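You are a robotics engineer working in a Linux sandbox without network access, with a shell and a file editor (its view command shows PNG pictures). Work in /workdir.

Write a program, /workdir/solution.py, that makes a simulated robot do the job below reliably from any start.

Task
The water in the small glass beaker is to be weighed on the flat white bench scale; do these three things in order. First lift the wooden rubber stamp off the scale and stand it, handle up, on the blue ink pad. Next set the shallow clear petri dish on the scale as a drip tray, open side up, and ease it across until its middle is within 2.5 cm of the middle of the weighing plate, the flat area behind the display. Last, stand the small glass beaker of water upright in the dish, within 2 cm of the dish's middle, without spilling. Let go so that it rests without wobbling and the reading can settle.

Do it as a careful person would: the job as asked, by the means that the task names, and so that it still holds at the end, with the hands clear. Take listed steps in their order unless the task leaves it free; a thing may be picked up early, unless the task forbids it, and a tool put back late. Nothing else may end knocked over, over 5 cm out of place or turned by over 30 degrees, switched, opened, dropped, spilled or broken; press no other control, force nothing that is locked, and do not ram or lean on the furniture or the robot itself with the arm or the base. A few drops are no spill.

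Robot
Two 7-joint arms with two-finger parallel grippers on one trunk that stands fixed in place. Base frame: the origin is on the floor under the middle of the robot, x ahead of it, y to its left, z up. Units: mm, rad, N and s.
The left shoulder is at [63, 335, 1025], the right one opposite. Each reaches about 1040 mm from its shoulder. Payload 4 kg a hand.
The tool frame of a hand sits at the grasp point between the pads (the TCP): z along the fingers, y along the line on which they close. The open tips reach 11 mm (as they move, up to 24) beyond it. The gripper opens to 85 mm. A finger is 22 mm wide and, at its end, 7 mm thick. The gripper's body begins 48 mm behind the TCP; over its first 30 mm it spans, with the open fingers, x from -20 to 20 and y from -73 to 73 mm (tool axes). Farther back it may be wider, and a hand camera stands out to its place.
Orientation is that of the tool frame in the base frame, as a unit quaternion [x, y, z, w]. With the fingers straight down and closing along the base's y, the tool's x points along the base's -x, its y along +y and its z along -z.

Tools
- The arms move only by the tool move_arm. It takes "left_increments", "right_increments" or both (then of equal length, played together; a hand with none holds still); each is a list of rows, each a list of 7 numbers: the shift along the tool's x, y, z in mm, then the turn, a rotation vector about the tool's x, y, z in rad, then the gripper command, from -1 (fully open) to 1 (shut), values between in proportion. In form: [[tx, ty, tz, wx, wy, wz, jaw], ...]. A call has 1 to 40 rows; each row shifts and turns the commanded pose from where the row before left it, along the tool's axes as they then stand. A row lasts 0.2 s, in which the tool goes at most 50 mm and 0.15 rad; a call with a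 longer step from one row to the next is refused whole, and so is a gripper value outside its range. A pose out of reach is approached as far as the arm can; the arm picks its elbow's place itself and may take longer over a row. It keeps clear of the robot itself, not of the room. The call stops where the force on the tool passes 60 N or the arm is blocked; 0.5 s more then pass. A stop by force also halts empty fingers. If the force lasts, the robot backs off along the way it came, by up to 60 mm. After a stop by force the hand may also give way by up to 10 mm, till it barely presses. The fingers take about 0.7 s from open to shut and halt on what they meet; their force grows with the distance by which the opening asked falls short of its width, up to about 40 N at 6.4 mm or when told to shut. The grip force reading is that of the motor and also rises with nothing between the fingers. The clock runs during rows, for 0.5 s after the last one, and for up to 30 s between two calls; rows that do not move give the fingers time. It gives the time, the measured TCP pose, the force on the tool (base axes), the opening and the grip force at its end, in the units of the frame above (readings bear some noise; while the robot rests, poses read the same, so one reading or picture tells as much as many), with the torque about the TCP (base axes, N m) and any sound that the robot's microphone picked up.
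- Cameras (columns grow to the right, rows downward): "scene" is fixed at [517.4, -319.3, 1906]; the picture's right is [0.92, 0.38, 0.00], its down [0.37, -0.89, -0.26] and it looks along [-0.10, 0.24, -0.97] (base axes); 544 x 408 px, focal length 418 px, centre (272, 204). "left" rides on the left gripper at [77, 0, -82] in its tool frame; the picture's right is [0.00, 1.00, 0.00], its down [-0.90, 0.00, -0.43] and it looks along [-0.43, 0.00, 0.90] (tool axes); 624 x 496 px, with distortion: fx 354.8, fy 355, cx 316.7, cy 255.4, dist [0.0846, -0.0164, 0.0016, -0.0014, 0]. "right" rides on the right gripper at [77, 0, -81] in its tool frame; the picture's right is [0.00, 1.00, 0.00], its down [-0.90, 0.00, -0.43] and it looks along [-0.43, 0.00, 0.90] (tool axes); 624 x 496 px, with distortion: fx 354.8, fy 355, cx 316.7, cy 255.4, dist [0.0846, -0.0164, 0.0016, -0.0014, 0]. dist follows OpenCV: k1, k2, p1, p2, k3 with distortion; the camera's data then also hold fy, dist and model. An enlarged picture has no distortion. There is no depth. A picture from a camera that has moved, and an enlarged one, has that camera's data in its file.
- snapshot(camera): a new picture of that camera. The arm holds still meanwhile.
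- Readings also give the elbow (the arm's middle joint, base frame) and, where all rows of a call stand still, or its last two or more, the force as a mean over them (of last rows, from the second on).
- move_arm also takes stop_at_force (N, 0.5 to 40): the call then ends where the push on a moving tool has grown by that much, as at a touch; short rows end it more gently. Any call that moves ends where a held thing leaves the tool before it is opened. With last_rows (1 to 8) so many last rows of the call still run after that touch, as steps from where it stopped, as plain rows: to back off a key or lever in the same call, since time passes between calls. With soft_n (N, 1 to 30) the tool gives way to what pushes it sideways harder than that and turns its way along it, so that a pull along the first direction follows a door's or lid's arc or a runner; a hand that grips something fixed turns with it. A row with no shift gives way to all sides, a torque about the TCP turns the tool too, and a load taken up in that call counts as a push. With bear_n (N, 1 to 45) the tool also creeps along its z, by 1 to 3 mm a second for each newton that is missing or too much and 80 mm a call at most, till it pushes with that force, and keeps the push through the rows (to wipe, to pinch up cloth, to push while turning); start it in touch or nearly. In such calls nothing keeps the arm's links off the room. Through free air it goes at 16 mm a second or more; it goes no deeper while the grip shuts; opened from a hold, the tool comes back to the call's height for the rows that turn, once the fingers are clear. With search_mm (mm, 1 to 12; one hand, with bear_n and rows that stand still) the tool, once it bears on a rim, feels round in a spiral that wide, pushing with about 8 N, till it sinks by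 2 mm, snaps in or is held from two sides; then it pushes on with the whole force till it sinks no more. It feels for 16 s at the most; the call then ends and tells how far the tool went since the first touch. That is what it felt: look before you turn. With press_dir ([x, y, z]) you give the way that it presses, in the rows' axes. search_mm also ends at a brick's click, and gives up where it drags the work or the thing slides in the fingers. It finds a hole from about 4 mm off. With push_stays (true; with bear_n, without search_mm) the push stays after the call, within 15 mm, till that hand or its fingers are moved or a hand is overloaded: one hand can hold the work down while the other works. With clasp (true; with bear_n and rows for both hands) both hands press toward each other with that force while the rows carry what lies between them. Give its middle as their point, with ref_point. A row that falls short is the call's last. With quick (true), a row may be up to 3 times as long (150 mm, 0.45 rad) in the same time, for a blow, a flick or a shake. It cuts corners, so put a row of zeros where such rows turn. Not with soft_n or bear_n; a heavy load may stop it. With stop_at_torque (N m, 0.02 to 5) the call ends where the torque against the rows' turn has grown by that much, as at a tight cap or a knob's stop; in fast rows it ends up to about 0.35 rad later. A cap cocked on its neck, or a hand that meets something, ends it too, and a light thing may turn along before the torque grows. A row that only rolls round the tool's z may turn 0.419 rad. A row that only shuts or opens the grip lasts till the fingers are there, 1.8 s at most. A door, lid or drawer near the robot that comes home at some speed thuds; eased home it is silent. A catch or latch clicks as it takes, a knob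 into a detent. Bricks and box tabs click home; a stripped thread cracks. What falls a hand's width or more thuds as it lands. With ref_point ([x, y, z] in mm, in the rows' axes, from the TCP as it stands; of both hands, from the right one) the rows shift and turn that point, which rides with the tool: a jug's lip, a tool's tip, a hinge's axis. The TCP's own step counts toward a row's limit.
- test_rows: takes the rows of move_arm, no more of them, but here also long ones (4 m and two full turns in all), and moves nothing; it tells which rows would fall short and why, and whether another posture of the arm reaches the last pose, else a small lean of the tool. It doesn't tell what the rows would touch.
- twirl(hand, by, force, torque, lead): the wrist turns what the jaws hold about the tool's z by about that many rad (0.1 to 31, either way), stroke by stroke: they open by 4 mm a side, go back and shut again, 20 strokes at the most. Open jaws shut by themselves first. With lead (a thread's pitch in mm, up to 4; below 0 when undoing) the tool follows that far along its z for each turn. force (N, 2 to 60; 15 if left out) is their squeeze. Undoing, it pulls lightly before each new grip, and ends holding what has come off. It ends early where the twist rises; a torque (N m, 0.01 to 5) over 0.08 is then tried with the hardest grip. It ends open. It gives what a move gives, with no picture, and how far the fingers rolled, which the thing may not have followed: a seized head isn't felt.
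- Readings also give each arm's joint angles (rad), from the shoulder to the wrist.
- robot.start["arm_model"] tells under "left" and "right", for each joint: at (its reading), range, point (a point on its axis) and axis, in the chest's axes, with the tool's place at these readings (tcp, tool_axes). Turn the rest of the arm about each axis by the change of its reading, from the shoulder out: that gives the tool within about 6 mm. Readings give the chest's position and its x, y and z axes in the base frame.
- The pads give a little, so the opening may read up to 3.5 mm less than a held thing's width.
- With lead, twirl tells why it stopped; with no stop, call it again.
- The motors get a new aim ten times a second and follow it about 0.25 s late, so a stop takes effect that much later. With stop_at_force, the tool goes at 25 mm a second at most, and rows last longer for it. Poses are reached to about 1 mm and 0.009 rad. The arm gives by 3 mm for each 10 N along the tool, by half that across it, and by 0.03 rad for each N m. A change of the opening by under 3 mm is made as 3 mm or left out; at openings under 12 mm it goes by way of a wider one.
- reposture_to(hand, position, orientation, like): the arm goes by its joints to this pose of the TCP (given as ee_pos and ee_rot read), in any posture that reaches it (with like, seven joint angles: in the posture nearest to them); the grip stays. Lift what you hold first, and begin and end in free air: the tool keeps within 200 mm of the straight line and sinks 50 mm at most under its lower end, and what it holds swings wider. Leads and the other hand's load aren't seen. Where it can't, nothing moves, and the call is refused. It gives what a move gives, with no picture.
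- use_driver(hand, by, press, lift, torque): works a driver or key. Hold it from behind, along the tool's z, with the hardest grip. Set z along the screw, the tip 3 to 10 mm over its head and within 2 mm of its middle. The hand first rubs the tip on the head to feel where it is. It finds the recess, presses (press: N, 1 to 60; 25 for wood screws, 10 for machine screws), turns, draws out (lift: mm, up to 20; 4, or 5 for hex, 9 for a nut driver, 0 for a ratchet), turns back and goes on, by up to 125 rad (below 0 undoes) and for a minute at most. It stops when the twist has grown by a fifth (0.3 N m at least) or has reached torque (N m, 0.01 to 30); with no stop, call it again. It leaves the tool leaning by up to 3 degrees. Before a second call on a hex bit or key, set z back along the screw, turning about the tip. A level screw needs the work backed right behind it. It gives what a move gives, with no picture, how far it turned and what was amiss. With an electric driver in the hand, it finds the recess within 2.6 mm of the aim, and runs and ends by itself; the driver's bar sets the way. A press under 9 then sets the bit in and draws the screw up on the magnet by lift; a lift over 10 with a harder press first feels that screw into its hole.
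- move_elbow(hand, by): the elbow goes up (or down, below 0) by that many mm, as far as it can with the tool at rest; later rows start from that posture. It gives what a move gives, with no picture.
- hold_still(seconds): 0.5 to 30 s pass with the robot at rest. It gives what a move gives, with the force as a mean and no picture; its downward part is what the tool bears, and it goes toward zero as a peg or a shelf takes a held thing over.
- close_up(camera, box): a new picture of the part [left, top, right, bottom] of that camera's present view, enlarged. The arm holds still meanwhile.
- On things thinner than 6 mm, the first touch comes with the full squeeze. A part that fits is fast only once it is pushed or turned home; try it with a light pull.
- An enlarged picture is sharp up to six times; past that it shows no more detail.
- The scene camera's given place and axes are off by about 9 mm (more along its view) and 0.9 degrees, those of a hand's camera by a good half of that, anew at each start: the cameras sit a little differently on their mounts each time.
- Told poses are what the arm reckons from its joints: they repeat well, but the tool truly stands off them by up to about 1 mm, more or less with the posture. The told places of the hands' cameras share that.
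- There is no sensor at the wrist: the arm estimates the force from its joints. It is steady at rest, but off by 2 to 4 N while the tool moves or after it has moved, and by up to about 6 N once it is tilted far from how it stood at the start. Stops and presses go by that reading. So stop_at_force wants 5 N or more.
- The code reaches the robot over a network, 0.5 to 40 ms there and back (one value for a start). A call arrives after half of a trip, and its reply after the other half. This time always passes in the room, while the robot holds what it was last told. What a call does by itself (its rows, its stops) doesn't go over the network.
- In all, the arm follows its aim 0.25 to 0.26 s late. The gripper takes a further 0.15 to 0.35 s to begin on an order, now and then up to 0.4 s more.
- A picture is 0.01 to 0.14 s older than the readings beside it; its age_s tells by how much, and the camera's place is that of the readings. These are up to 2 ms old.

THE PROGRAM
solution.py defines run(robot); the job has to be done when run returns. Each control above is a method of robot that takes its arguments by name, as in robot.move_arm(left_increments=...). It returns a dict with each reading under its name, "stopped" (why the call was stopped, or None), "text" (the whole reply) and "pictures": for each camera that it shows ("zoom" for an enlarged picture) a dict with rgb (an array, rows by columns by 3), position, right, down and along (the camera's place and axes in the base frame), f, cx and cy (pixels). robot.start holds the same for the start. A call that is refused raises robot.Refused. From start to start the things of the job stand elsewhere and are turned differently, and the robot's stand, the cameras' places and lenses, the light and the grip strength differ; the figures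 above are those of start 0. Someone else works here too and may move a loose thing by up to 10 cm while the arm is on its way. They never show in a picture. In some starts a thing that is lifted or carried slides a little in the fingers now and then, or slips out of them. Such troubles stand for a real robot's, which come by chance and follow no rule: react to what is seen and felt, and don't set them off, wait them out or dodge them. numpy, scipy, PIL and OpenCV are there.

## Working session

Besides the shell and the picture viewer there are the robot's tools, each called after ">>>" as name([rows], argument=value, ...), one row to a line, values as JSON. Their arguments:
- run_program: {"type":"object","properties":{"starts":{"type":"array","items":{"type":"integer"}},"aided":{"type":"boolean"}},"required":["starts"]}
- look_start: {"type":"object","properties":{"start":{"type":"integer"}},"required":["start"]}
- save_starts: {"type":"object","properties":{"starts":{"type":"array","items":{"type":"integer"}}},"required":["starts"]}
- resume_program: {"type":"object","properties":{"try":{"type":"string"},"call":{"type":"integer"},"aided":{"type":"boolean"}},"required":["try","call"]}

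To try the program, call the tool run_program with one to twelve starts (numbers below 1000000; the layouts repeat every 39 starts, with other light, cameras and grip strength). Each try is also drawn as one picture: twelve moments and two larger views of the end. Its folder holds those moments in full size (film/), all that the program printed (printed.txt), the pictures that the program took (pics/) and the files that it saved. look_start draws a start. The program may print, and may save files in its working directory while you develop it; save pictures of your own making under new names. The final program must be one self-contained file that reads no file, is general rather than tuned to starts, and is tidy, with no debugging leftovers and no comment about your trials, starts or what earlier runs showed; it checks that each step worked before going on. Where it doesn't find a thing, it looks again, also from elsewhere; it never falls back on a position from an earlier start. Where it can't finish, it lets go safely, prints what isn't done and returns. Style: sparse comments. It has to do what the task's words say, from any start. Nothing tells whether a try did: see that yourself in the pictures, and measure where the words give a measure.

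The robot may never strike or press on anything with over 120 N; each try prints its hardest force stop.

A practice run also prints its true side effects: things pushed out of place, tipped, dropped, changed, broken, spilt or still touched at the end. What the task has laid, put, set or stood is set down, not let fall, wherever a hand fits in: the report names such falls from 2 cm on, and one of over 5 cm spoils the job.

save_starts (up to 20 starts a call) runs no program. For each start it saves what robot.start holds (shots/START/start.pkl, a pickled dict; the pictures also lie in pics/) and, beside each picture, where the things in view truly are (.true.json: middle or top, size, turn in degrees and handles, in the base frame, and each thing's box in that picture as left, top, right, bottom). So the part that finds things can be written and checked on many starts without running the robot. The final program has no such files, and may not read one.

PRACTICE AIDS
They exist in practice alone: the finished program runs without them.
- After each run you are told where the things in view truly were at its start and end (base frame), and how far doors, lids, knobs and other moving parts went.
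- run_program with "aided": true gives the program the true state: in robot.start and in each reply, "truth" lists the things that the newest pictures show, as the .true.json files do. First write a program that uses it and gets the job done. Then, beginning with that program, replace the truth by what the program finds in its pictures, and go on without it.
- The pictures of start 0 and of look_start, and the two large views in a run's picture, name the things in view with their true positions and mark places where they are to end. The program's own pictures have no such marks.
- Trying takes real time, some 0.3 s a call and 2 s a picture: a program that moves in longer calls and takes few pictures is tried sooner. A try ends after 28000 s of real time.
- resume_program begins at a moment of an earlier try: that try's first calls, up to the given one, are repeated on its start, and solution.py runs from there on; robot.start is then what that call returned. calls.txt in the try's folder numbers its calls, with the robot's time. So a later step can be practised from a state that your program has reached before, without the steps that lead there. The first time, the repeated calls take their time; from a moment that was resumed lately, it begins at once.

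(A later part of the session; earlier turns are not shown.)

>>> run_program(starts=[15,22,24,26], aided=true)

```text
start 15: the program ran to its end; ended at 748 s after 425 calls; force stops 0; side effects: stamp tipped; picture: runs/011_start15/film.png
truly, at the start (base frame, mm): rubber stamp middle [565.0, -34.0, 966.0], turned -133.0 degrees; ink pad middle [596.0, -307.0, 916.0], turned -115.0 degrees; petri dish middle [539.0, 153.0, 917.0], turned 104.0 degrees; bench scale pan top [588.0, -50.0, 928.0], turned -90.0 degrees; small beaker middle [670.0, 113.0, 947.0], turned 98.0 degrees; bench scale tare button middle [484.0, -105.0, 929.0], slid to -0.0 (shut 0.0, open 2.0); bench scale middle [570.0, -50.0, 919.0], turned -90.0 degrees; sieve lid middle [630.0, 394.0, 972.0], turned -90.0 degrees; test sieve middle [630.0, 394.0, 944.0], turned -122.0 degrees
truly, at the end (base frame, mm): rubber stamp middle [585.0, -124.0, 939.0], turned -180.0 degrees; ink pad middle [596.0, -307.0, 916.0], turned -115.0 degrees; petri dish middle [539.0, 153.0, 917.0], turned 104.0 degrees; bench scale pan top [588.0, -50.0, 928.0], turned -90.0 degrees; small beaker middle [670.0, 113.0, 947.0], turned 98.0 degrees; sieve lid middle [630.0, 394.0, 972.0], turned -90.0 degrees; test sieve middle [630.0, 394.0, 944.0], turned -122.0 degrees; bench scale tare button middle [484.0, -105.0, 929.0], slid to -0.0 (shut 0.0, open 2.0); sieve pan middle [630.0, 394.0, 920.0], turned -90.0 degrees; long wing bolt middle [756.0, -314.0, 965.0], turned 78.0 degrees; long wing bolt middle [756.0, -370.0, 965.0], turned 152.0 degrees; bench scale middle [570.0, -50.0, 919.0], turned -90.0 degrees; long wing bolt middle [755.0, -248.0, 965.0], turned 4.0 degrees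; long wing bolt middle [755.0, -187.0, 965.0], turned -70.0 degrees; soil core middle [762.0, -502.0, 939.0], turned -105.0 degrees
truly, parts that move: bench scale tare button slides from 0 (shut) to 2 (open) mm: -0 at the start, -0 to -0 on the way, -0 at the end
87s tipped toward 80 at [ 578.6 -157.8]
181s trouble: the stamp does not stay in its place @ _move_stamp/move_stamp/close_in
275s trouble: the stamp does not stay in its place @ _move_stamp/move_stamp/close_in
368s trouble: the stamp does not stay in its place @ _move_stamp/move_stamp/close_in
458s trouble: the stamp does not stay in its place @ _move_stamp/move_stamp/close_in
550s trouble: the stamp does not stay in its place @ _move_stamp/move_stamp/close_in
642s trouble: the stamp does not stay in its place @ _move_stamp/move_stamp/close_in
737s trouble: the stamp does not stay in its place @ _move_stamp/move_stamp/close_in
740s trouble: the stamp does not stay in its place @ 
Not done (the stamp does not stay in its place): the stamp is not stood on the ink pad; the dish is not set in the middle of the scale; the beaker is not stood in the dish.

start 22: the program ran to its end; ended at 239 s after 113 calls; force stops 0; side effects: none; picture: runs/011_start22/film.png
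truly, at the start (base frame, mm): rubber stamp middle [647.0, -28.0, 966.0], turned -125.0 degrees; ink pad middle [597.0, -411.0, 916.0], turned 117.0 degrees; petri dish middle [507.0, 178.0, 917.0], turned 163.0 degrees; bench scale pan top [588.0, 0.0, 928.0], turned -90.0 degrees; small beaker middle [654.0, 240.0, 947.0], turned 67.0 degrees; bench scale tare button middle [484.0, -55.0, 929.0], slid to -0.0 (shut 0.0, open 2.0); bench scale middle [570.0, 0.0, 919.0], turned -90.0 degrees; long wing bolt middle [755.0, -137.0, 965.0], turned -70.0 degrees; long wing bolt middle [755.0, -198.0, 965.0], turned 4.0 degrees; long wing bolt middle [756.0, -264.0, 965.0], turned 78.0 degrees; long wing bolt middle [756.0, -320.0, 965.0], turned 152.0 degrees; long wing bolt middle [815.0, -201.0, 965.0], turned 41.0 degrees; long wing bolt middle [815.0, -134.0, 965.0], turned -33.0 degrees; long bolt tray middle [785.0, -230.0, 918.0], turned -90.0 degrees; long wing bolt middle [814.0, -261.0, 965.0], turned 115.0 degrees; long wing bolt middle [814.0, -322.0, 965.0], turned -171.0 degrees
truly, at the end (base frame, mm): rubber stamp middle [584.0, -415.0, 960.0], turned 117.0 degrees; ink pad middle [597.0, -411.0, 916.0], turned 117.0 degrees; petri dish middle [507.0, 178.0, 917.0], turned 163.0 degrees; bench scale pan top [588.0, 0.0, 928.0], turned -90.0 degrees; small beaker middle [654.0, 240.0, 947.0], turned 67.0 degrees; sieve lid middle [630.0, 444.0, 972.0], turned -90.0 degrees; test sieve middle [630.0, 444.0, 944.0], turned -122.0 degrees; sieve pan middle [630.0, 444.0, 920.0], turned -90.0 degrees; bench scale tare button middle [484.0, -55.0, 929.0], slid to -0.0 (shut 0.0, open 2.0); long wing bolt middle [756.0, -320.0, 965.0], turned 152.0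 degrees; long wing bolt middle [756.0, -264.0, 965.0], turned 78.0 degrees; long wing bolt middle [755.0, -198.0, 965.0], turned 4.0 degrees; soil core middle [762.0, -452.0, 939.0], turned -105.0 degrees; bench scale middle [570.0, 0.0, 919.0], turned -90.0 degrees; long wing bolt middle [755.0, -137.0, 965.0], turned -70.0 degrees; long wing bolt middle [814.0, -322.0, 965.0], turned -171.0 degrees
truly, parts that move: bench scale tare button slides from 0 (shut) to 2 (open) mm: -0 at the start, -0 to -0 on the way, -0 at the end
89s tipped toward 123 at [ 599.6 -381.3]
143s trouble: the right hand did not get there: out of reach @ _move_stamp/move_stamp/carry/follow
233s trouble: practice ends here @ _done
Not done (practice ends here): the dish is not set in the middle of the scale; the beaker is not stood in the dish.

start 24: the program ran to its end; ended at 175 s after 77 calls; force stops 0; side effects: none; picture: runs/011_start24/film.png
truly, at the start (base frame, mm): rubber stamp middle [665.0, 36.0, 966.0], turned 178.0 degrees; ink pad middle [679.0, -224.0, 916.0], turned 106.0 degrees; petri dish middle [574.0, 205.0, 917.0], turned 163.0 degrees; bench scale pan top [638.0, 0.0, 928.0], turned -90.0 degrees; small beaker middle [697.0, 161.0, 947.0], turned -71.0 degrees; bench scale tare button middle [534.0, -55.0, 929.0], slid to -0.0 (shut 0.0, open 2.0); bench scale middle [620.0, 0.0, 919.0], turned -90.0 degrees
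truly, at the end (base frame, mm): rubber stamp middle [663.0, -227.0, 960.0], turned -80.0 degrees; ink pad middle [679.0, -225.0, 916.0], turned 107.0 degrees; petri dish middle [574.0, 205.0, 917.0], turned 163.0 degrees; bench scale pan top [638.0, 0.0, 928.0], turned -90.0 degrees; small beaker middle [697.0, 161.0, 947.0], turned -71.0 degrees; sieve lid middle [680.0, 444.0, 972.0], turned -90.0 degrees; test sieve middle [680.0, 444.0, 944.0], turned -122.0 degrees; sieve pan middle [680.0, 444.0, 920.0], turned -90.0 degrees; bench scale tare button middle [534.0, -55.0, 929.0], slid to -0.0 (shut 0.0, open 2.0); long wing bolt middle [806.0, -320.0, 965.0], turned 152.0 degrees; long wing bolt middle [806.0, -264.0, 965.0], turned 78.0 degrees
truly, parts that move: bench scale tare button slides from 0 (shut) to 2 (open) mm: -0 at the start, -0 to -0 on the way, -0 at the end
93s tipped toward -117 at [ 671.7 -115.5]
167s trouble: practice ends here @ _done
Not done (practice ends here): the dish is not set in the middle of the scale; the beaker is not stood in the dish.

start 26: the program ran to its end; ended at 196 s after 94 calls; force stops 0; side effects: none; picture: runs/011_start26/film.png
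truly, at the start (base frame, mm): rubber stamp middle [552.0, 1.0, 966.0], turned -62.0 degrees; ink pad middle [541.0, -383.0, 916.0], turned -148.0 degrees; petri dish middle [552.0, 226.0, 917.0], turned -92.0 degrees; bench scale pan top [588.0, 0.0, 928.0], turned -90.0 degrees; small beaker middle [668.0, 229.0, 947.0], turned -94.0 degrees; bench scale tare button middle [484.0, -55.0, 929.0], slid to -0.0 (shut 0.0, open 2.0); bench scale middle [570.0, 0.0, 919.0], turned -90.0 degrees; sieve lid middle [630.0, 444.0, 972.0], turned -90.0 degrees; test sieve middle [630.0, 444.0, 944.0], turned -122.0 degrees; sieve pan middle [630.0, 444.0, 920.0], turned -90.0 degrees; long wing bolt middle [755.0, -137.0, 965.0], turned -70.0 degrees
truly, at the end (base frame, mm): rubber stamp middle [541.0, -382.0, 960.0], turned -148.0 degrees; ink pad middle [541.0, -383.0, 916.0], turned -148.0 degrees; petri dish middle [552.0, 226.0, 917.0], turned -92.0 degrees; bench scale pan top [587.0, 2.0, 928.0], turned -89.0 degrees; small beaker middle [668.0, 229.0, 947.0], turned -94.0 degrees; sieve lid middle [630.0, 444.0, 972.0], turned -90.0 degrees; test sieve middle [630.0, 444.0, 944.0], turned -122.0 degrees; sieve pan middle [630.0, 444.0, 920.0], turned -90.0 degrees; bench scale tare button middle [484.0, -55.0, 929.0], slid to -0.0 (shut 0.0, open 2.0); long wing bolt middle [756.0, -320.0, 965.0], turned 152.0 degrees; long wing bolt middle [756.0, -264.0, 965.0], turned 78.0 degrees; long wing bolt middle [755.0, -198.0, 965.0], turned 4.0 degrees; soil core middle [762.0, -452.0, 939.0], turned -105.0 degrees; bench scale middle [569.0, 1.0, 919.0], turned -89.0 degrees; long wing bolt middle [755.0, -137.0, 965.0], turned -70.0 degrees; long wing bolt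 middle [814.0, -322.0, 965.0], turned -171.0 degrees
truly, parts that move: bench scale tare button slides from 0 (shut) to 2 (open) mm: -0 at the start, -0 to -0 on the way, -0 at the end
86s tipped toward 28 at [ 548.3 -119.4]
190s trouble: practice ends here @ _done
Not done (practice ends here): the dish is not set in the middle of the scale; the beaker is not stood in the dish.
```

```bash
cd /workdir && cat job.py
```

```text
# How a thing is handled: its width in the grip, the opening on the way in, how far
# short of it the last look is taken, and the pace of the carry in mm a row.
Handling = namedtuple("Handling", "width opening short pace")
HANDLING = {STAMP: Handling(29, OPEN, 45, 22), FALLEN: Handling(62, 78, 45, 18),
            DISH: Handling(5, 28, 21, 20), BEAKER: Handling(54, OPEN, 60, 15)}
# The heights at which flat things bear each thing.
BEARERS = {STAMP: {SCALE: 18, PAD: 12}, DISH: {SCALE: 18}, BEAKER: {SCALE: 18, DISH: 4}}
# A grasp pose and a carry to `goal` with a turn (rotation vector) and a sideways bend.
Move = namedtuple("Move", "cost pos rot goal turn bend", defaults=[0])


def spin(angle):
    return np.array([0, 0, angle])


class Job:
    def __init__(self, robot):
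        self.arms = {1: Arm(robot, "left"), -1: Arm(robot, "right")}
        self.arm = self.arms[1]
        self.things = {}
        self.clutter = self.front = self.beaker_home = self.hang = None

    # Looking

    def use_arm_for(self, xy):
        """Take the arm on that side of the scale, with the other one out of its way."""
        aside = xy[1] - (self.things[SCALE].xy[1] if SCALE in self.things else 0)
        if abs(aside) > 90 and self.arm.sign * aside < 0:
            self.arm.park()
            self.arm = self.arms[-self.arm.sign]
        return self.arm

    def look_down(self, xy, height=LOOKOUT):
        arm = self.use_arm_for(xy)
        arm.back_out()
        if arm.gap < OPEN - 3:
            arm.grip(OPEN)
        farthest = self.things[SCALE].xy[0] - 20 if SCALE in self.things else np.inf
        with suppress(Trouble):
            arm.go((min(xy[0] - 60, farthest), xy[1], height), lean(arm.heading(xy) / 3, 28))
        return arm.look()

    def support(self, kind, xy):
        """The height of what bears a thing whose middle is there."""
        return max([BENCH] + [self.things[flat].foot + height for flat, height in BEARERS.get(kind, {}).items()
                              if flat in self.things and self.things[flat].distance(xy) < 0])

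    def match(self, view, kind, centre, within):
        """The best match for a thing near `centre`, standing on whatever is there."""
        spots = [centre] + [thing.xy for thing in self.things.values() if thing.distance(centre) < within]
        feet = {BENCH} | {self.support(kind, xy) for xy in spots}
        shapes = (STAMP, FALLEN) if kind is STAMP else (kind,)
        find = max((detect(view, shape, feet, centre, within) for shape in shapes), key=Find.certainty)
        foot = self.support(kind, find.xy)
        if foot != find.foot:
            mark = find.foot + find.shape.parts[0][2]
            find = detect(view, find.shape, [foot], view.onto(at(find.xy, mark), mark + foot - find.foot), 10)
        return find

    def spot(self, view, kind, centre, within=120):
        """Note and return the thing if this view shows it near `centre`."""
        find = self.match(view, kind, centre, within)
        if find.certainty() > 0:
            self.things[kind] = find
            return find
        return None

    def locate(self, kind):
        """Look for a thing from above its last place, then from elsewhere along the bench."""
        middle = self.things[SCALE].xy if SCALE in self.things else np.array([REACH, 0])
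        last = self.things[kind].xy if kind in self.things else middle
        elsewhere = [middle + (x, y) for x in (-60, 50) for y in (-400, -220, 0, 220, 380)]
        lookouts = [(last, LOOKOUT - 45)] if kind in self.things else []
        lookouts += [(xy, LOOKOUT) for xy in [last] + sorted(elsewhere, key=lambda xy: norm(xy - last))]
        for xy, height in lookouts:
            view = self.look_down(xy, height)
            if self.spot(view, kind, xy, 170):
                return view
        raise Trouble(f"the {kind.name} was not found")

    def survey(self):
        self.arms[-1].prepare()
        self.arms[1].prepare()
        views = [self.locate(SCALE)]
        scale = self.things[SCALE]
        views += [self.look_down(scale.xy + (0, y)) for y in (240, -280)]
        for kind in PAD, STAMP, DISH, BEAKER:
            best = max((self.match(view, kind, view.pos[:2] + (40, 0), 190) for view in views), key=Find.certainty)
            if best.certainty() > 0:
                self.things[kind] = best
            else:
                self.locate(kind)
        self.front = scale.border()[:, 0].min() + 35
        points = np.vstack([clutter_in(view, self.things.values()) for view in views])
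        self.clutter = KDTree(np.vstack([(0, 0), points[points[:, 0] > self.front]]))

    # Planning

    def others(self, thing):
        return [other for other in self.things.values() if other.shape.name != thing.shape.name]

    def room(self, points, thing, above):
        """The least distance from these points to the clutter and to other things that rise over `above`."""
        xy, z = points[..., :2], points[..., 2]
        gaps = [np.hypot(self.clutter.query(xy)[0], np.maximum(z - CLUTTER_TOP, 0))]
        gaps += [np.hypot(np.maximum(other.distance(xy), 0), np.maximum(z - other.top, 0))
                 for other in self.others(thing) if other.top > above]
        return np.min(gaps)

    def route(self, thing, move):
        """The TCP's way for a carry just clear of the flat things, and the room that it leaves."""
        shares = np.linspace(0, 1, 16)
        line = move.goal - thing.xy
        across = unit(np.arctan2(line[1], line[0]) + np.pi / 2)
        xy = thing.xy + np.outer(shares, line) + np.outer(np.sin(np.pi * shares), across) * move.bend
        floor = np.full(len(xy), BENCH)
        for flat in self.others(thing):
            if flat.shape.size[2] < 20:
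                beyond = np.maximum(flat.distance(xy) - thing.shape.size[0] / 2 - 6, 0)
                floor = np.maximum(floor, flat.top - 0.6 * beyond)
        hand = move.pos + move.rot.apply(hand_outline(HANDLING[thing.shape].width))
        body = np.vstack([move.pos, hand, thing.hull()]) - at(thing.xy, thing.foot)
        swept = np.einsum("nij,mj->nmi", turning(move.turn, shares).as_matrix(), body)
        swept += at(xy, floor + CLEARANCE - swept[..., 2].min(1))[:, None]
        overhang = max(min(self.front, thing.xy[0], move.goal[0]) - xy[:, 0].min(), 0)
        return swept[:, 0], self.room(swept, thing, BENCH + 20) - overhang / 2

    def choose(self, thing, moves):
        """Of these moves, the roomiest and least costly one that the arm can reach."""
        rated = []
        for move in moves:
            hand = move.pos + move.rot.apply(hand_outline(HANDLING[thing.shape].opening))
            room = self.room(np.vstack([hand, hand + move.rot.apply([0, 0, -30])]), thing, thing.foot + 1)
            for bend in (0, 25, -25, 50, -50):
                path, free = self.route(thing, move._replace(bend=bend))
                merit = min(room, 18) + min(free, 13) + 3 * min(room, free, 6) - move.cost - abs(bend) / 25
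                rated.append((merit, move._replace(bend=bend), path))
                if free > 13:
                    break
        for _, move, path in sorted(rated, key=lambda entry: -entry[0])[:60]:
            frames = turning(move.turn, [0, 0, *np.linspace(0, 1, 6)]) * move.rot
            if self.arm.reaches(np.vstack([self.hover(move), move.pos, path[::3]]), frames):
                return move
        raise Trouble(f"the {thing.shape.name} is out of reach")

    @staticmethod
    def hover(move):
        axis = move.rot.apply([0, 0, 1])
        return move.pos + axis * (TRAVEL + 10 - move.pos[2]) / axis[2]

    # Handling

    def close_in(self, kind, plan):
        """Near a thing in two stages with a look at each; begin anew when it is not where it was."""
        for _ in range(ATTEMPTS):
            thing = self.things[kind]
            handling, move, arm = HANDLING[thing.shape], plan(thing), self.arm
            short = move.rot.apply([0, 0, -handling.short])
            if abs(arm.gap - handling.opening) > 3:
                arm.grip(handling.opening)
            for near in False, True:
                arm.go(move.pos + short if near else self.hover(move), move.rot, 20 if near else 40)
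                seen = self.spot(arm.look(), kind, thing.xy)
                if seen is None or seen.shape is not thing.shape or norm(seen.xy - thing.xy) > 7:
                    break
                move = move._replace(pos=move.pos + at(seen.xy - thing.xy, seen.foot - thing.foot))
                thing = seen
            else:
                arm.go(move.pos + short)
                return thing, move
            arm.back_out()
            if seen is None:
                self.locate(kind)
        raise Trouble(f"the {kind.name} does not stay in its place")

    def grasp(self, thing, move):
        arm = self.arm
        if arm.go(move.pos, pace=5, feel=True):
            if norm(arm.pos - move.pos) > 20:
                raise Trouble(f"the fingers met something above the {thing.shape.name}")
            arm.go(arm.aim + (0, 0, 7))
        arm.take(HANDLING[thing.shape].width)

    def carry(self, thing, move):
        arm = self.arm
        path, _ = self.route(thing, move._replace(pos=arm.aim, rot=arm.facing))
        self.hang = -Rot.from_rotvec(move.turn).apply(thing.hull() - arm.aim)[:, 2].min()
        try:
            arm.go(path[0], pace=6)
            arm.follow(path[1:], move.turn, HANDLING[thing.shape].pace)
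        finally:
            thing.xy = move.goal + (arm.pos - path[-1])[:2]

    def set_down(self, foot):
        self.arm.lower(foot + self.hang, BENCH + self.hang - 15)
        self.arm.held = 0.0

    def let_go(self):
        """Set down whatever is held, loosen the fingers and draw them back."""
        arm = self.arm
        if arm.held:
            with suppress(Trouble):
                self.set_down(BENCH)
        if arm.jaw == 1 and arm.gap > 1.5:
            arm.grip(arm.gap + 30)
        arm.back_out()

    def repeat(self, step, check):
        """Try a step till a fresh look shows that it has worked."""
        trouble = "it did not end in its place"
        for _ in range(ATTEMPTS):
            try:
                step()
            except Trouble as why:
                trouble = why
                self.let_go()
            if check():
                return
        raise Trouble(trouble)

    # The stamp

    def plan_stamp(self, stamp):
        arm = self.use_arm_for(self.things[PAD].xy)
        if stamp.shape is STAMP:
            return self.choose(stamp, self.ways_to_lift(stamp))
        if abs(wrap(stamp.yaw - arm.heading(stamp.xy))) < 0.6 and self.room(at(stamp.border(), BENCH), stamp, BENCH) > 12:
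            with suppress(Trouble):
                return self.choose(stamp, self.ways_to_raise(stamp))
        return self.choose(stamp, self.ways_to_lay(stamp))

    def ways_to_lift(self, stamp):
        """By the knob, turned to lie square on the pad as far as that is easy."""
        pad = self.things[PAD]
        for aside, tilt, share in product((0, -0.4, 0.4, -0.8), (28, 40), (1, 0.6, 0.3, 0)):
            heading = self.arm.heading(stamp.xy) + aside
            ahead = self.arm.heading(pad.xy) - heading
            square = wrap(pad.yaw - stamp.yaw - ahead, np.pi)
            cost = 4 * abs(aside) + (tilt - 28) / 3 + (9 - 5 * share) * abs(square)
            if abs(share * square) < 1:
                yield Move(cost, at(stamp.xy, stamp.foot + 63), lean(heading, tilt), pad.xy, spin(ahead + share * square))

    def ways_to_lay(self, stamp):
        """A fallen stamp by the ends of its block, to a free spot with the handle toward the arm."""
        arm, scale = self.arm, self.things[SCALE]
        spots = [np.array([self.front + x, scale.xy[1] + arm.sign * y]) for x in range(45, 150, 20) for y in range(150, 460, 20)]
        goal = max(spots, key=lambda xy: 20 * min(self.room(at(xy, BENCH), stamp, BENCH), 68)
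                   - norm(xy - stamp.xy) - norm(arm.from_shoulder(xy)))
        for back, tilt, aside in product((0, np.pi), (0, 12, -12, 25, -25), (0, 0.4, -0.4)):
            rot = lean(stamp.yaw + back, tilt)
            pos = at(stamp.point(29), stamp.foot + 20) - rot.apply([0, 0, 11])
            for turn in both_ways(spin(wrap(arm.heading(goal) + aside - stamp.yaw) or 1e-3)):
                if norm(turn) < 4:
                    yield Move(abs(tilt) / 6 + 4 * abs(aside) + norm(turn), pos, rot, goal, turn)

    def ways_to_raise(self, stamp):
        """A fallen stamp slantwise by the ends of its block; half a roll of the hand stands it up."""
        pad = self.things[PAD]
        rot, pos = lean(stamp.yaw, 48), at(stamp.point(13.5), stamp.foot + 23)
        for aside in (0, 0.3, -0.3, 0.6, -0.6):
            heading = self.arm.heading(pad.xy) + aside
            askew = abs(wrap(heading + np.pi / 2 - pad.yaw, np.pi))
            for turn in both_ways((lean(heading + np.pi, -42) * rot.inv()).as_rotvec()):
                yield Move(4 * abs(aside) + 6 * askew + norm(turn), pos, rot, pad.xy, turn)

    def move_stamp(self):
        stamp, move = self.close_in(STAMP, self.plan_stamp)
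        self.grasp(stamp, move)
        self.carry(stamp, move)
        for _ in range(3 if stamp.shape is STAMP else 0):
            pad = self.spot(self.arm.look(), PAD, stamp.xy)
            if pad is None or norm(pad.xy - stamp.xy) < 6:
                break
            self.arm.go(self.arm.aim + at(pad.xy - stamp.xy, 0), pace=15)
            stamp.xy = pad.xy
        self.set_down(self.support(STAMP, stamp.xy))
        self.let_go()

    def stamp_is_set(self):
        view = self.locate(STAMP)
        stamp = self.things[STAMP]
        if stamp.shape is STAMP and not self.spot(view, PAD, self.things[PAD].xy):
            self.locate(PAD)
        return stamp.shape is STAMP and self.things[PAD].distance(stamp.border()).max() < -1

    # The dish

    def pan(self):
        return self.things[SCALE].point(PAN_OFFSET)

    def plan_dish(self, dish):
        """One finger inside the wall and one outside; it is set down beside the middle of the plate."""
        arm = self.use_arm_for(dish.xy)
        final = arm.heading(self.pan())
        goal = self.pan() + EASE * arm.sign * unit(final + np.pi / 2)
        moves = []
        for aside, side, tilt in product(np.linspace(-1.2, 1.2, 9), (1, -1), (11, 18)):
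            heading = arm.heading(dish.xy) + aside
            wall = dish.xy + side * 42 * unit(heading + np.pi / 2) - 18 * np.sin(np.radians(tilt)) * unit(heading)
            cost = 4 * abs(aside) + (side != arm.sign) + tilt - 11
            moves.append(Move(cost, at(wall, dish.foot + 29.3), lean(heading, tilt), goal, spin(final - heading)))
        return self.choose(dish, moves)

    def move_dish(self):
        dish, move = self.close_in(DISH, self.plan_dish)
        arm = self.arm
        arm.go(at(move.pos, arm.aim[2] - 3))
        arm.lower(move.pos[2], BENCH + 20)
        arm.go(arm.aim + (0, 0, 1.2))
        arm.take(HANDLING[DISH].width)
        self.carry(dish, move)
        self.set_down(self.things[SCALE].top)
        arm.go(arm.aim + (0, 0, 1))
        arm.grip(14)
        across = at(self.pan() - move.goal, 0) / EASE
        arm.go(arm.aim + (EASE + 4.5) * across, pace=4)
        arm.go(arm.aim - 4.5 * across)
        arm.back_out()

    def dish_is_set(self):
        if not self.spot(self.locate(SCALE), DISH, self.pan()):
            self.locate(DISH)
        return norm(self.things[DISH].xy - self.pan()) < 14

    # The beaker

    def plan_beaker(self, beaker, goal):
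        arm = self.use_arm_for(beaker.xy)
        moves = []
        for aside, tilt in product((0, -0.4, 0.4, -0.8, 0.8), (36, 46)):
            heading = arm.heading(beaker.xy) + aside
            moves.append(Move(4 * abs(aside) + (tilt - 36) / 3, at(beaker.xy, beaker.foot + 45),
                              lean(heading, tilt), goal, spin(arm.heading(goal) - heading)))
        return self.choose(beaker, moves)

    def stand_beaker(self, goal):
        beaker, move = self.close_in(BEAKER, lambda thing: self.plan_beaker(thing, goal))
        if beaker.foot == BENCH:
            self.beaker_home = beaker.xy
        self.grasp(beaker, move)
        self.carry(beaker, move)
        self.set_down(self.support(BEAKER, goal))
        self.let_go()

    def move_beaker(self):
        if norm(self.things[DISH].xy - self.pan()) > 19:
            if self.things[BEAKER].foot > BENCH:
                self.stand_beaker(self.beaker_home)
                self.locate(BEAKER)
            self.repeat(self.move_dish, self.dish_is_set)
        self.stand_beaker(self.things[DISH].xy)

    def beaker_is_set(self):
        view = self.locate(SCALE)
        for kind in DISH, BEAKER:
            if not self.spot(view, kind, self.pan()):
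                self.locate(kind)
        dish, beaker = self.things[DISH], self.things[BEAKER]
        return norm(dish.xy - self.pan()) <= 19 and norm(beaker.xy - dish.xy) < 13


def run(robot):
    job = Job(robot)
    todo = [("the stamp is not stood on the ink pad", job.move_stamp, job.stamp_is_set),
            ("the dish is not set in the middle of the scale", job.move_dish, job.dish_is_set),
            ("the beaker is not stood in the dish", job.move_beaker, job.beaker_is_set)]
    try:
        job.survey()
        while todo:
            job.repeat(*todo[0][1:])
            todo.pop(0)
        print("Done: the stamp stands on the ink pad, and the beaker in the dish on the scale.")
    except (Trouble, robot.Refused) as why:
        print(f"Not done ({why}): " + "; ".join(text for text, _, _ in todo) + ".")
    with suppress(Trouble, robot.Refused):
        job.let_go()
        job.arm.park()
    robot.hold_still(seconds=2)
```

```bash
cd /workdir && cat vis_cam.py vis_find.py
```

```text
"""Stand the stamp on the ink pad, ease the dish to the middle of the scale and stand the beaker in it."""
from collections import namedtuple
from contextlib import suppress
from itertools import product

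import cv2
import numpy as np
from numpy.lib.stride_tricks import sliding_window_view
from numpy.linalg import norm
from scipy import ndimage, optimize
from scipy.spatial import KDTree
from scipy.spatial.transform import Rotation as Rot

# Lengths are in mm, in the base frame.
BENCH = 910.0
CLUTTER_TOP = BENCH + 110
TRAVEL = BENCH + 130
LOOKOUT = BENCH + 235
SHOULDER = (63, 335)
REACH = 600.0
OPEN = 85.0
CLEARANCE = 15.0
PAN_OFFSET = 18
EASE = 30.0
ATTEMPTS = 8


def at(xy, z):
    xy = np.asarray(xy, float)[..., :2]
    return np.concatenate([xy, np.broadcast_to(z, xy.shape[:-1])[..., None]], -1)


def unit(angle):
    return np.array([np.cos(angle), np.sin(angle)])


def wrap(angle, period=2 * np.pi):
    return (angle + period / 2) % period - period / 2


def tip_reach(gap):
    """How far the finger tips stand beyond the TCP at this opening."""
    return 24 - 13 * (max(gap, 0) / 85) ** 2.5


def sample(image, uv):
    return ndimage.map_coordinates(image, [uv[..., 1], uv[..., 0]], order=1, mode="nearest")


def tones(rgb):
    """Brightness, red over green and red over blue, all logarithmic."""
    log = np.log(rgb + 8)
    return np.dstack([log.mean(2), log[..., 0] - log[..., 1], log[..., 0] - log[..., 2]])


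def ramp(x, zero, one):
    return np.clip((x - zero) / (one - zero), 0, 1)


class View:
    """A picture with its camera; `mount` corrects a hand camera's place and roll."""

    def __init__(self, pic, mount=np.zeros(4), tool=None):
        self.pic = pic
        told = np.array([pic["right"], pic["down"], pic["along"]], float)
        self.pos = np.array(pic["position"], float) + mount[:3] @ told
        self.axes = Rot.from_rotvec([0, 0, mount[3]]).as_matrix() @ told
        self.rgb = np.asarray(pic["rgb"], np.float32)
        self.clear = np.ones(self.rgb.shape[:2], np.uint8)
        if tool is not None:
            self.hide_fingers(*tool)
        tone = tones(self.rgb[::4, ::4])[self.clear[::4, ::4] > 0]
        self.white = np.median(tone[tone[:, 0] >= np.percentile(tone[:, 0], 50)], axis=0)

    def project(self, points):
        q = (points - self.pos) @ self.axes.T
        depth = np.maximum(q[..., 2], 1.0)
        x, y = np.clip(q[..., 0] / depth, -1.5, 1.5), np.clip(q[..., 1] / depth, -1.5, 1.5)
        k1, k2, p1, p2, k3 = self.pic.get("dist", np.zeros(5))
        r2 = x * x + y * y
        gain = 1 + r2 * (k1 + r2 * (k2 + r2 * k3))
        u = x * gain + 2 * p1 * x * y + p2 * (r2 + 2 * x * x)
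        v = y * gain + p1 * (r2 + 2 * y * y) + 2 * p2 * x * y
        f = self.pic["f"]
        return np.stack([self.pic["cx"] + f * u, self.pic["cy"] + self.pic.get("fy", f) * v], -1)

    def hide(self, points):
        hull = cv2.convexHull(self.project(points).astype(np.int32))
        cv2.fillConvexPoly(self.clear, hull, 0)

    def hide_fingers(self, pos, rot, gap):
        tip, inner = tip_reach(gap) + 1, gap / 2 - 1
        pad = [(12, inner, tip), (12, inner + 10, tip), (12, inner, tip - 39), (12, inner + 10, tip - 39)]
        link = [(8, inner + 17, tip - 10), (8, inner + 5, tip - 10), (16, inner + 32, tip - 45),
                (21, inner + 3, tip - 45), (21, 75, -48), (21, 12, -55)]
        for part in (pad, link):
            for side in (1, -1):
                corners = [(s * x, side * y, z) for x, y, z in part for s in (1, -1)]
                self.hide(rot.apply(corners) + pos)
        self.hide(rot.apply([(x, y, z) for x in (-25, 25) for y in (-30, 30) for z in (-47, -60)]) + pos)

    def onto(self, point, z):
        """Where the line of sight through `point` meets the height z."""
        return (self.pos + (point - self.pos) * (z - self.pos[2]) / (point[2] - self.pos[2]))[:2]


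def fit_mount(pic, pos, rot, gap):
    """A hand camera's mounting error, from where the open fingers show in its picture."""
    tip, inner = tip_reach(gap), gap / 2
    edges = [((11, inner + 1.5, tip), (11, inner + 6, tip), (0, 0, 1), 8),
             ((8, inner, tip), (-7, inner, tip), (0, -1, 0), 12),
             ((-11, inner, tip - 4), (-11, inner, tip - 30), (-1, 0, 0), 16),
             ((11, inner + 7.5, tip - 1), (11, inner + 7.5, tip - 6), (0, 1, 0), 5)]
    points, outward = [], []
    for side in (1, -1):
        for a, b, out, n in edges:
            points += list(np.linspace(a, b, n) * (1, side, 1))
            outward += [np.multiply(out, (1, side, 1))] * n
    points, outward = rot.apply(points) + pos, rot.apply(outward)
    view = View(pic)
    light = np.log(view.rgb.mean(2) + 15)
    uv = view.project(points)
    tangent = np.gradient(uv, axis=0)
    last = np.cumsum([e[3] for e in edges] * 2) - 1
    tangent[last], tangent[last[:-1] + 1] = tangent[last - 1], tangent[last[:-1] + 2]
    normal = tangent[:, ::-1] * (1, -1) / norm(tangent, axis=1)[:, None]
    normal *= np.sign(((view.project(points + outward) - uv) * normal).sum(1))[:, None]

    def contrast(seen, image, reach):
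        step = sample(image, seen + reach * normal) - sample(image, seen - reach * normal)
        return np.tanh(step / 0.8).mean(-1)

    grid = np.mgrid[-18:18.1:1, -18:18.1:1, -22:22.1:2].reshape(3, -1).T
    coarse = contrast(view.project(points - (grid @ view.axes)[:, None]), cv2.GaussianBlur(light, (0, 0), 1.5), 3)
    guess = np.append(grid[np.argmax(coarse)], 0)

    def misfit(m, image, reach):
        turned = view.pos + (points - m[:3] @ view.axes - view.pos) @ view.axes.T @ Rot.from_rotvec(
            [0, 0, m[3] / 50]).as_matrix().T @ view.axes
        return -contrast(view.project(turned), image, reach)

    for image, reach in ((cv2.GaussianBlur(light, (0, 0), 1.5), 2), (cv2.GaussianBlur(view.rgb.mean(2) / 60, (0, 0), 1), 1)):
        guess, _ = climb(lambda m: misfit(m, image, reach), guess, 0.5)
    return guess / (1, 1, 1, 50)


def climb(cost, start, size):
    start = np.asarray(start, float)
    simplex = np.vstack([start, start + np.eye(len(start)) * size])
    best = optimize.minimize(cost, start, method="Nelder-Mead",
                             options={"initial_simplex": simplex, "xatol": 0.03, "fatol": 1e-4})
    return best.x, best.fun


class Plan:
    """A view redrawn as seen from straight above, true to scale at the height z."""

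    def __init__(self, view, z, centre, half, step):
        n = int(half / step)
        self.step = step
        self.origin = np.asarray(centre[:2], float) - n * step
        self.xy = self.origin + step * np.dstack(np.meshgrid(np.arange(2 * n + 1), np.arange(2 * n + 1)))
        uv = view.project(np.dstack([self.xy, np.full(self.xy.shape[:2], float(z))])).astype(np.float32)
        blur = 0.35 * step * view.pic["f"] / max(view.pos[2] - z, 50)
        rgb = cv2.GaussianBlur(view.rgb, (0, 0), max(blur, 0.6))
        self.rgb = cv2.remap(rgb, uv, None, cv2.INTER_LINEAR, borderMode=cv2.BORDER_REPLICATE)
        self.seen = cv2.erode(cv2.remap(view.clear, uv, None, cv2.INTER_NEAREST), np.ones((3, 3))).astype(np.float32)
        self.tone = np.float32(tones(self.rgb) - view.white)
        self.cues = {}

    def cue(self, name):
        if name not in self.cues:
            self.cues[name] = self.edges() if name == "edge" else CUES[name](*np.moveaxis(self.tone, 2, 0)) * self.seen
        return self.cues[name]

    def edges(self):
        """Edge strength (up to 1) with twice the edge's direction as its complex angle."""
        slope = (cv2.Sobel(self.tone, cv2.CV_32F, 1, 0) + 1j * cv2.Sobel(self.tone, cv2.CV_32F, 0, 1)) / 8
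        square = (slope ** 2).sum(2)
        real, imag, power = (cv2.GaussianBlur(x, (0, 0), 1.0) for x in (square.real, square.imag, (abs(slope) ** 2).sum(2)))
        return (real + 1j * imag) / (power + 0.014 ** 2) * self.seen


CUES = {
    "light": lambda v, rg, rb: ramp(v, -0.6, -0.3),
    "dark": lambda v, rg, rb: ramp(v, -0.4, -0.8),
    "ink": lambda v, rg, rb: ramp(rb, -0.18, -0.32) * ramp(v, -0.2, -0.5),
    "green": lambda v, rg, rb: ramp(rg, 0.0, -0.05) * ramp(v, -0.9, -0.6) * ramp(rb, -0.45, -0.3),
    "knob": lambda v, rg, rb: ramp(v, -0.45, -0.7) * ramp(rg, 0.08, 0.18) * ramp(rb, 0.85, 0.65),
    "block": lambda v, rg, rb: ramp(v, -1.1, -0.85) * ramp(rg, 0.4, 0.3) * ramp(rb, 0.25, 0.4),
    "wood": lambda v, rg, rb: ramp(rg, 0.07, 0.15) * ramp(rb, 0.95, 0.8),
}


def circle(radius, centre=0):
    normal = np.exp(2j * np.pi * np.arange(int(4 * radius)) / int(4 * radius))
    return centre + radius * normal, normal


def outline(length, width, corner=0.0, centre=0):
    points, normals = [], []
    for turn, (a, b) in enumerate([(length, width), (width, length)] * 2):
        side = a / 2 + 1j * np.arange(-b / 2 + corner + 1, b / 2 - corner, 1.5)
        arc = np.exp(1j * np.linspace(0, np.pi / 2, int(corner)))
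        points += [side * 1j ** turn, (a / 2 - corner + 1j * (b / 2 - corner) + corner * arc) * 1j ** turn]
        normals += [np.full(len(side), 1j ** turn), arc * 1j ** turn]
    return centre + np.concatenate(points), np.concatenate(normals)


def patch(length, width, centre=0):
    x, y = np.meshgrid(np.linspace(-0.5, 0.5, int(length / 2.5) + 1), np.linspace(-0.5, 0.5, int(width / 2.5) + 1))
    return centre + (length * x + 1j * width * y).ravel(), None


def ring(inner, outer, centre=0):
    points = patch(2 * outer, 2 * outer)[0]
    return centre + points[(abs(points) >= inner) & (abs(points) <= outer)], None


class Shape:
    """A thing's size and its look from above: parts of (cue, weight, height over its foot, (points, normals))."""

    def __init__(self, name, size, corner, period, least, parts):
        self.name, self.size, self.corner = name, size, corner
        self.period, self.least, self.parts = period, least, parts
        self.radius = max(abs(part[3][0]).max() for part in parts)
        self.total = sum(part[1] for part in parts if part[1] > 0)


SCALE = Shape("scale", (220, 170, 18), 18, 2 * np.pi, 0.52, [
    ("edge", 3, 18, outline(218, 168, 18)), ("edge", 1, 18, outline(23.5, 60, centre=-85)),
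    ("edge", 0.7, 18, circle(9, -85.5 - 55j)), ("dark", 0.5, 18, ring(5, 7.5, -85.5 - 55j)),
    ("green", 0.7, 18, patch(18, 54, -85)), ("dark", -1.5, 18, patch(160, 150, 20))])
PAD = Shape("ink pad", (110, 75, 12), 0, np.pi, 0.55, [
    ("edge", 1, 11, outline(109, 74)), ("ink", 1, 12, outline(100, 65)), ("ink", 0.5, 12, outline(86, 51)),
    ("ink", -1.5, 12, outline(124, 89))])
STAMP = Shape("stamp", (62, 30, 77), 0, np.pi, 0.6, [
    ("knob", 1, 66, ring(0, 11)), ("edge", 1, 66, circle(13.7)), ("edge", 1, 19, outline(61, 28)),
    ("block", 0.7, 19, patch(10, 22, 23)), ("block", 0.7, 19, patch(10, 22, -23)),
    ("wood", 0.5, 19, patch(54, 22)), ("wood", -1.5, 12, outline(84, 52))])
FALLEN = Shape("stamp", (77, 62, 30), 0, 2 * np.pi, 0.62, [
    ("edge", 1.5, 30, outline(19, 61, centre=29)), ("block", 1, 30, outline(13, 58, centre=27.5)),
    ("knob", 1, 15, ring(0, 10, -27)), ("knob", 1, 15, patch(26, 7)), ("edge", 1, 15, circle(12.5, -26)),
    ("wood", -0.7, 15, patch(20, 8, 18j)), ("wood", -0.7, 15, patch(20, 8, -18j))])
DISH = Shape("dish", (88, 88, 14), 44, 0, 0.6, [("edge", 1, 13, circle(43)), ("dark", -0.5, 4, ring(0, 38))])
BEAKER = Shape("beaker", (58, 58, 73), 29, 0, 0.6, [
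    ("edge", 1, 35, circle(23.5)), ("green", 1, 35, ring(0, 20)), ("green", -0.8, 35, ring(29, 36))])


class Find:
    """A thing as it was seen: its middle, its turn and the height of its foot."""

    def __init__(self, shape, xy, yaw, foot, score):
        self.shape, self.xy, self.yaw, self.foot, self.score = shape, np.asarray(xy, float), yaw, foot, score

    @property
    def top(self):
        return self.foot + self.shape.size[2]

    def certainty(self):
        return self.score - self.shape.least

    def point(self, offset):
        spot = offset * np.exp(1j * self.yaw)
        return self.xy + np.stack([spot.real, spot.imag], -1)

    def border(self, margin=0):
        length, width, _ = self.shape.size
        return self.point(outline(length + 2 * margin, width + 2 * margin, self.shape.corner + margin)[0][::4])

    def hull(self, margin=0):
        return np.vstack([at(self.border(margin), z) for z in (self.foot, self.top)])

    def distance(self, xy):
        """How far points lie outside the outline; below zero inside."""
        local = (xy - self.xy) @ (1, 1j) * np.exp(-1j * self.yaw)
        length, width, _ = self.shape.size
        a, b = abs(local.real) - length / 2 + self.shape.corner, abs(local.imag) - width / 2 + self.shape.corner
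        return np.hypot(np.maximum(a, 0), np.maximum(b, 0)) + np.minimum(np.maximum(a, b), 0) - self.shape.corner


def plans_for(view, shape, foot, centre, half, step):
    return {z: Plan(view, foot + z, centre, half, step) for z in {part[2] for part in shape.parts}}


def search(view, shape, foot, centre, within):
    """The best match of the shape on a coarse grid, at most `within` from `centre`."""
    step = 3.0 if shape.radius > 60 else 2.0
    n, margin = int(within / step), int(shape.radius / step) + 2
    plans = plans_for(view, shape, foot, centre, (n + margin + 0.5) * step, step)
    xy = next(iter(plans.values())).xy[margin:-margin, margin:-margin]
    outside = norm(xy - centre[:2], axis=2) > within
    best = Find(shape, centre[:2], 0, foot, -1)
    for yaw in np.linspace(0, shape.period, int(shape.period * shape.radius / step / 2.5) + 1, endpoint=False):
        score = np.zeros(outside.shape, np.float32)
        for cue, weight, z, (points, normals) in shape.parts:
            some = slice(None, None, len(points) // (50 if shape.period else 100) + 1)
            cells = np.round(points[some] * np.exp(1j * yaw) / step) + margin * (1 + 1j)
            cells = cells.imag.astype(int), cells.real.astype(int)
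            values = sliding_window_view(plans[z].cue(cue), outside.shape)[cells]
            seen = sliding_window_view(plans[z].seen, outside.shape)[cells].mean(0)
            if cue == "edge":
                values = (values * np.complex64(np.conj(normals[some] * np.exp(1j * yaw)) ** 2)[:, None, None]).real
            score += weight / shape.total * values.mean(0) / np.maximum(seen, 0.6)
        score[outside] = -1
        if score.max() > best.score:
            best = Find(shape, xy.reshape(-1, 2)[np.argmax(score)], yaw, foot, score.max())
    return best


def refine(view, guess):
    shape = guess.shape
    step = max(0.8, 0.9 * (view.pos[2] - guess.foot) / view.pic["f"])
    plans = plans_for(view, shape, guess.foot, guess.xy, shape.radius + 15, step)

    def score(q):
        turn = np.exp(1j * (guess.yaw + q[2] / shape.radius * bool(shape.period)))
        result = 0
        for cue, weight, z, (points, normals) in shape.parts:
            spots = points * turn
            cells = (np.c_[spots.real, spots.imag] + guess.xy + q[:2] - plans[z].origin) / step
            values = sample(plans[z].cue(cue), cells)
            if cue == "edge":
                values = (values * np.conj(normals * turn) ** 2).real
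            result += weight * values.mean() / max(sample(plans[z].seen, cells).mean(), 0.6)
        return result / shape.total

    q, cost = climb(lambda q: -score(q), np.zeros(3), 1.5)
    return Find(shape, guess.xy + q[:2], guess.yaw + q[2] / shape.radius * bool(shape.period), guess.foot, -cost)


def detect(view, shape, feet, centre, within):
    """The best match of the shape, standing at any of the heights `feet`."""
    return max((refine(view, search(view, shape, foot, np.asarray(centre, float), within)) for foot in feet),
               key=lambda find: find.score)



def clutter_in(view, things):
    """Points of the bench that are covered by something dark other than the known things."""
    for thing in things:
        view.hide(thing.hull(14))
    plan = Plan(view, BENCH, view.pos + (60, 0, 0), 240, 2.5)
    dark = cv2.morphologyEx(np.uint8(plan.cue("dark") > 0.5), cv2.MORPH_OPEN, np.ones((2, 2)))
    return plan.xy[dark > 0][::3]
```

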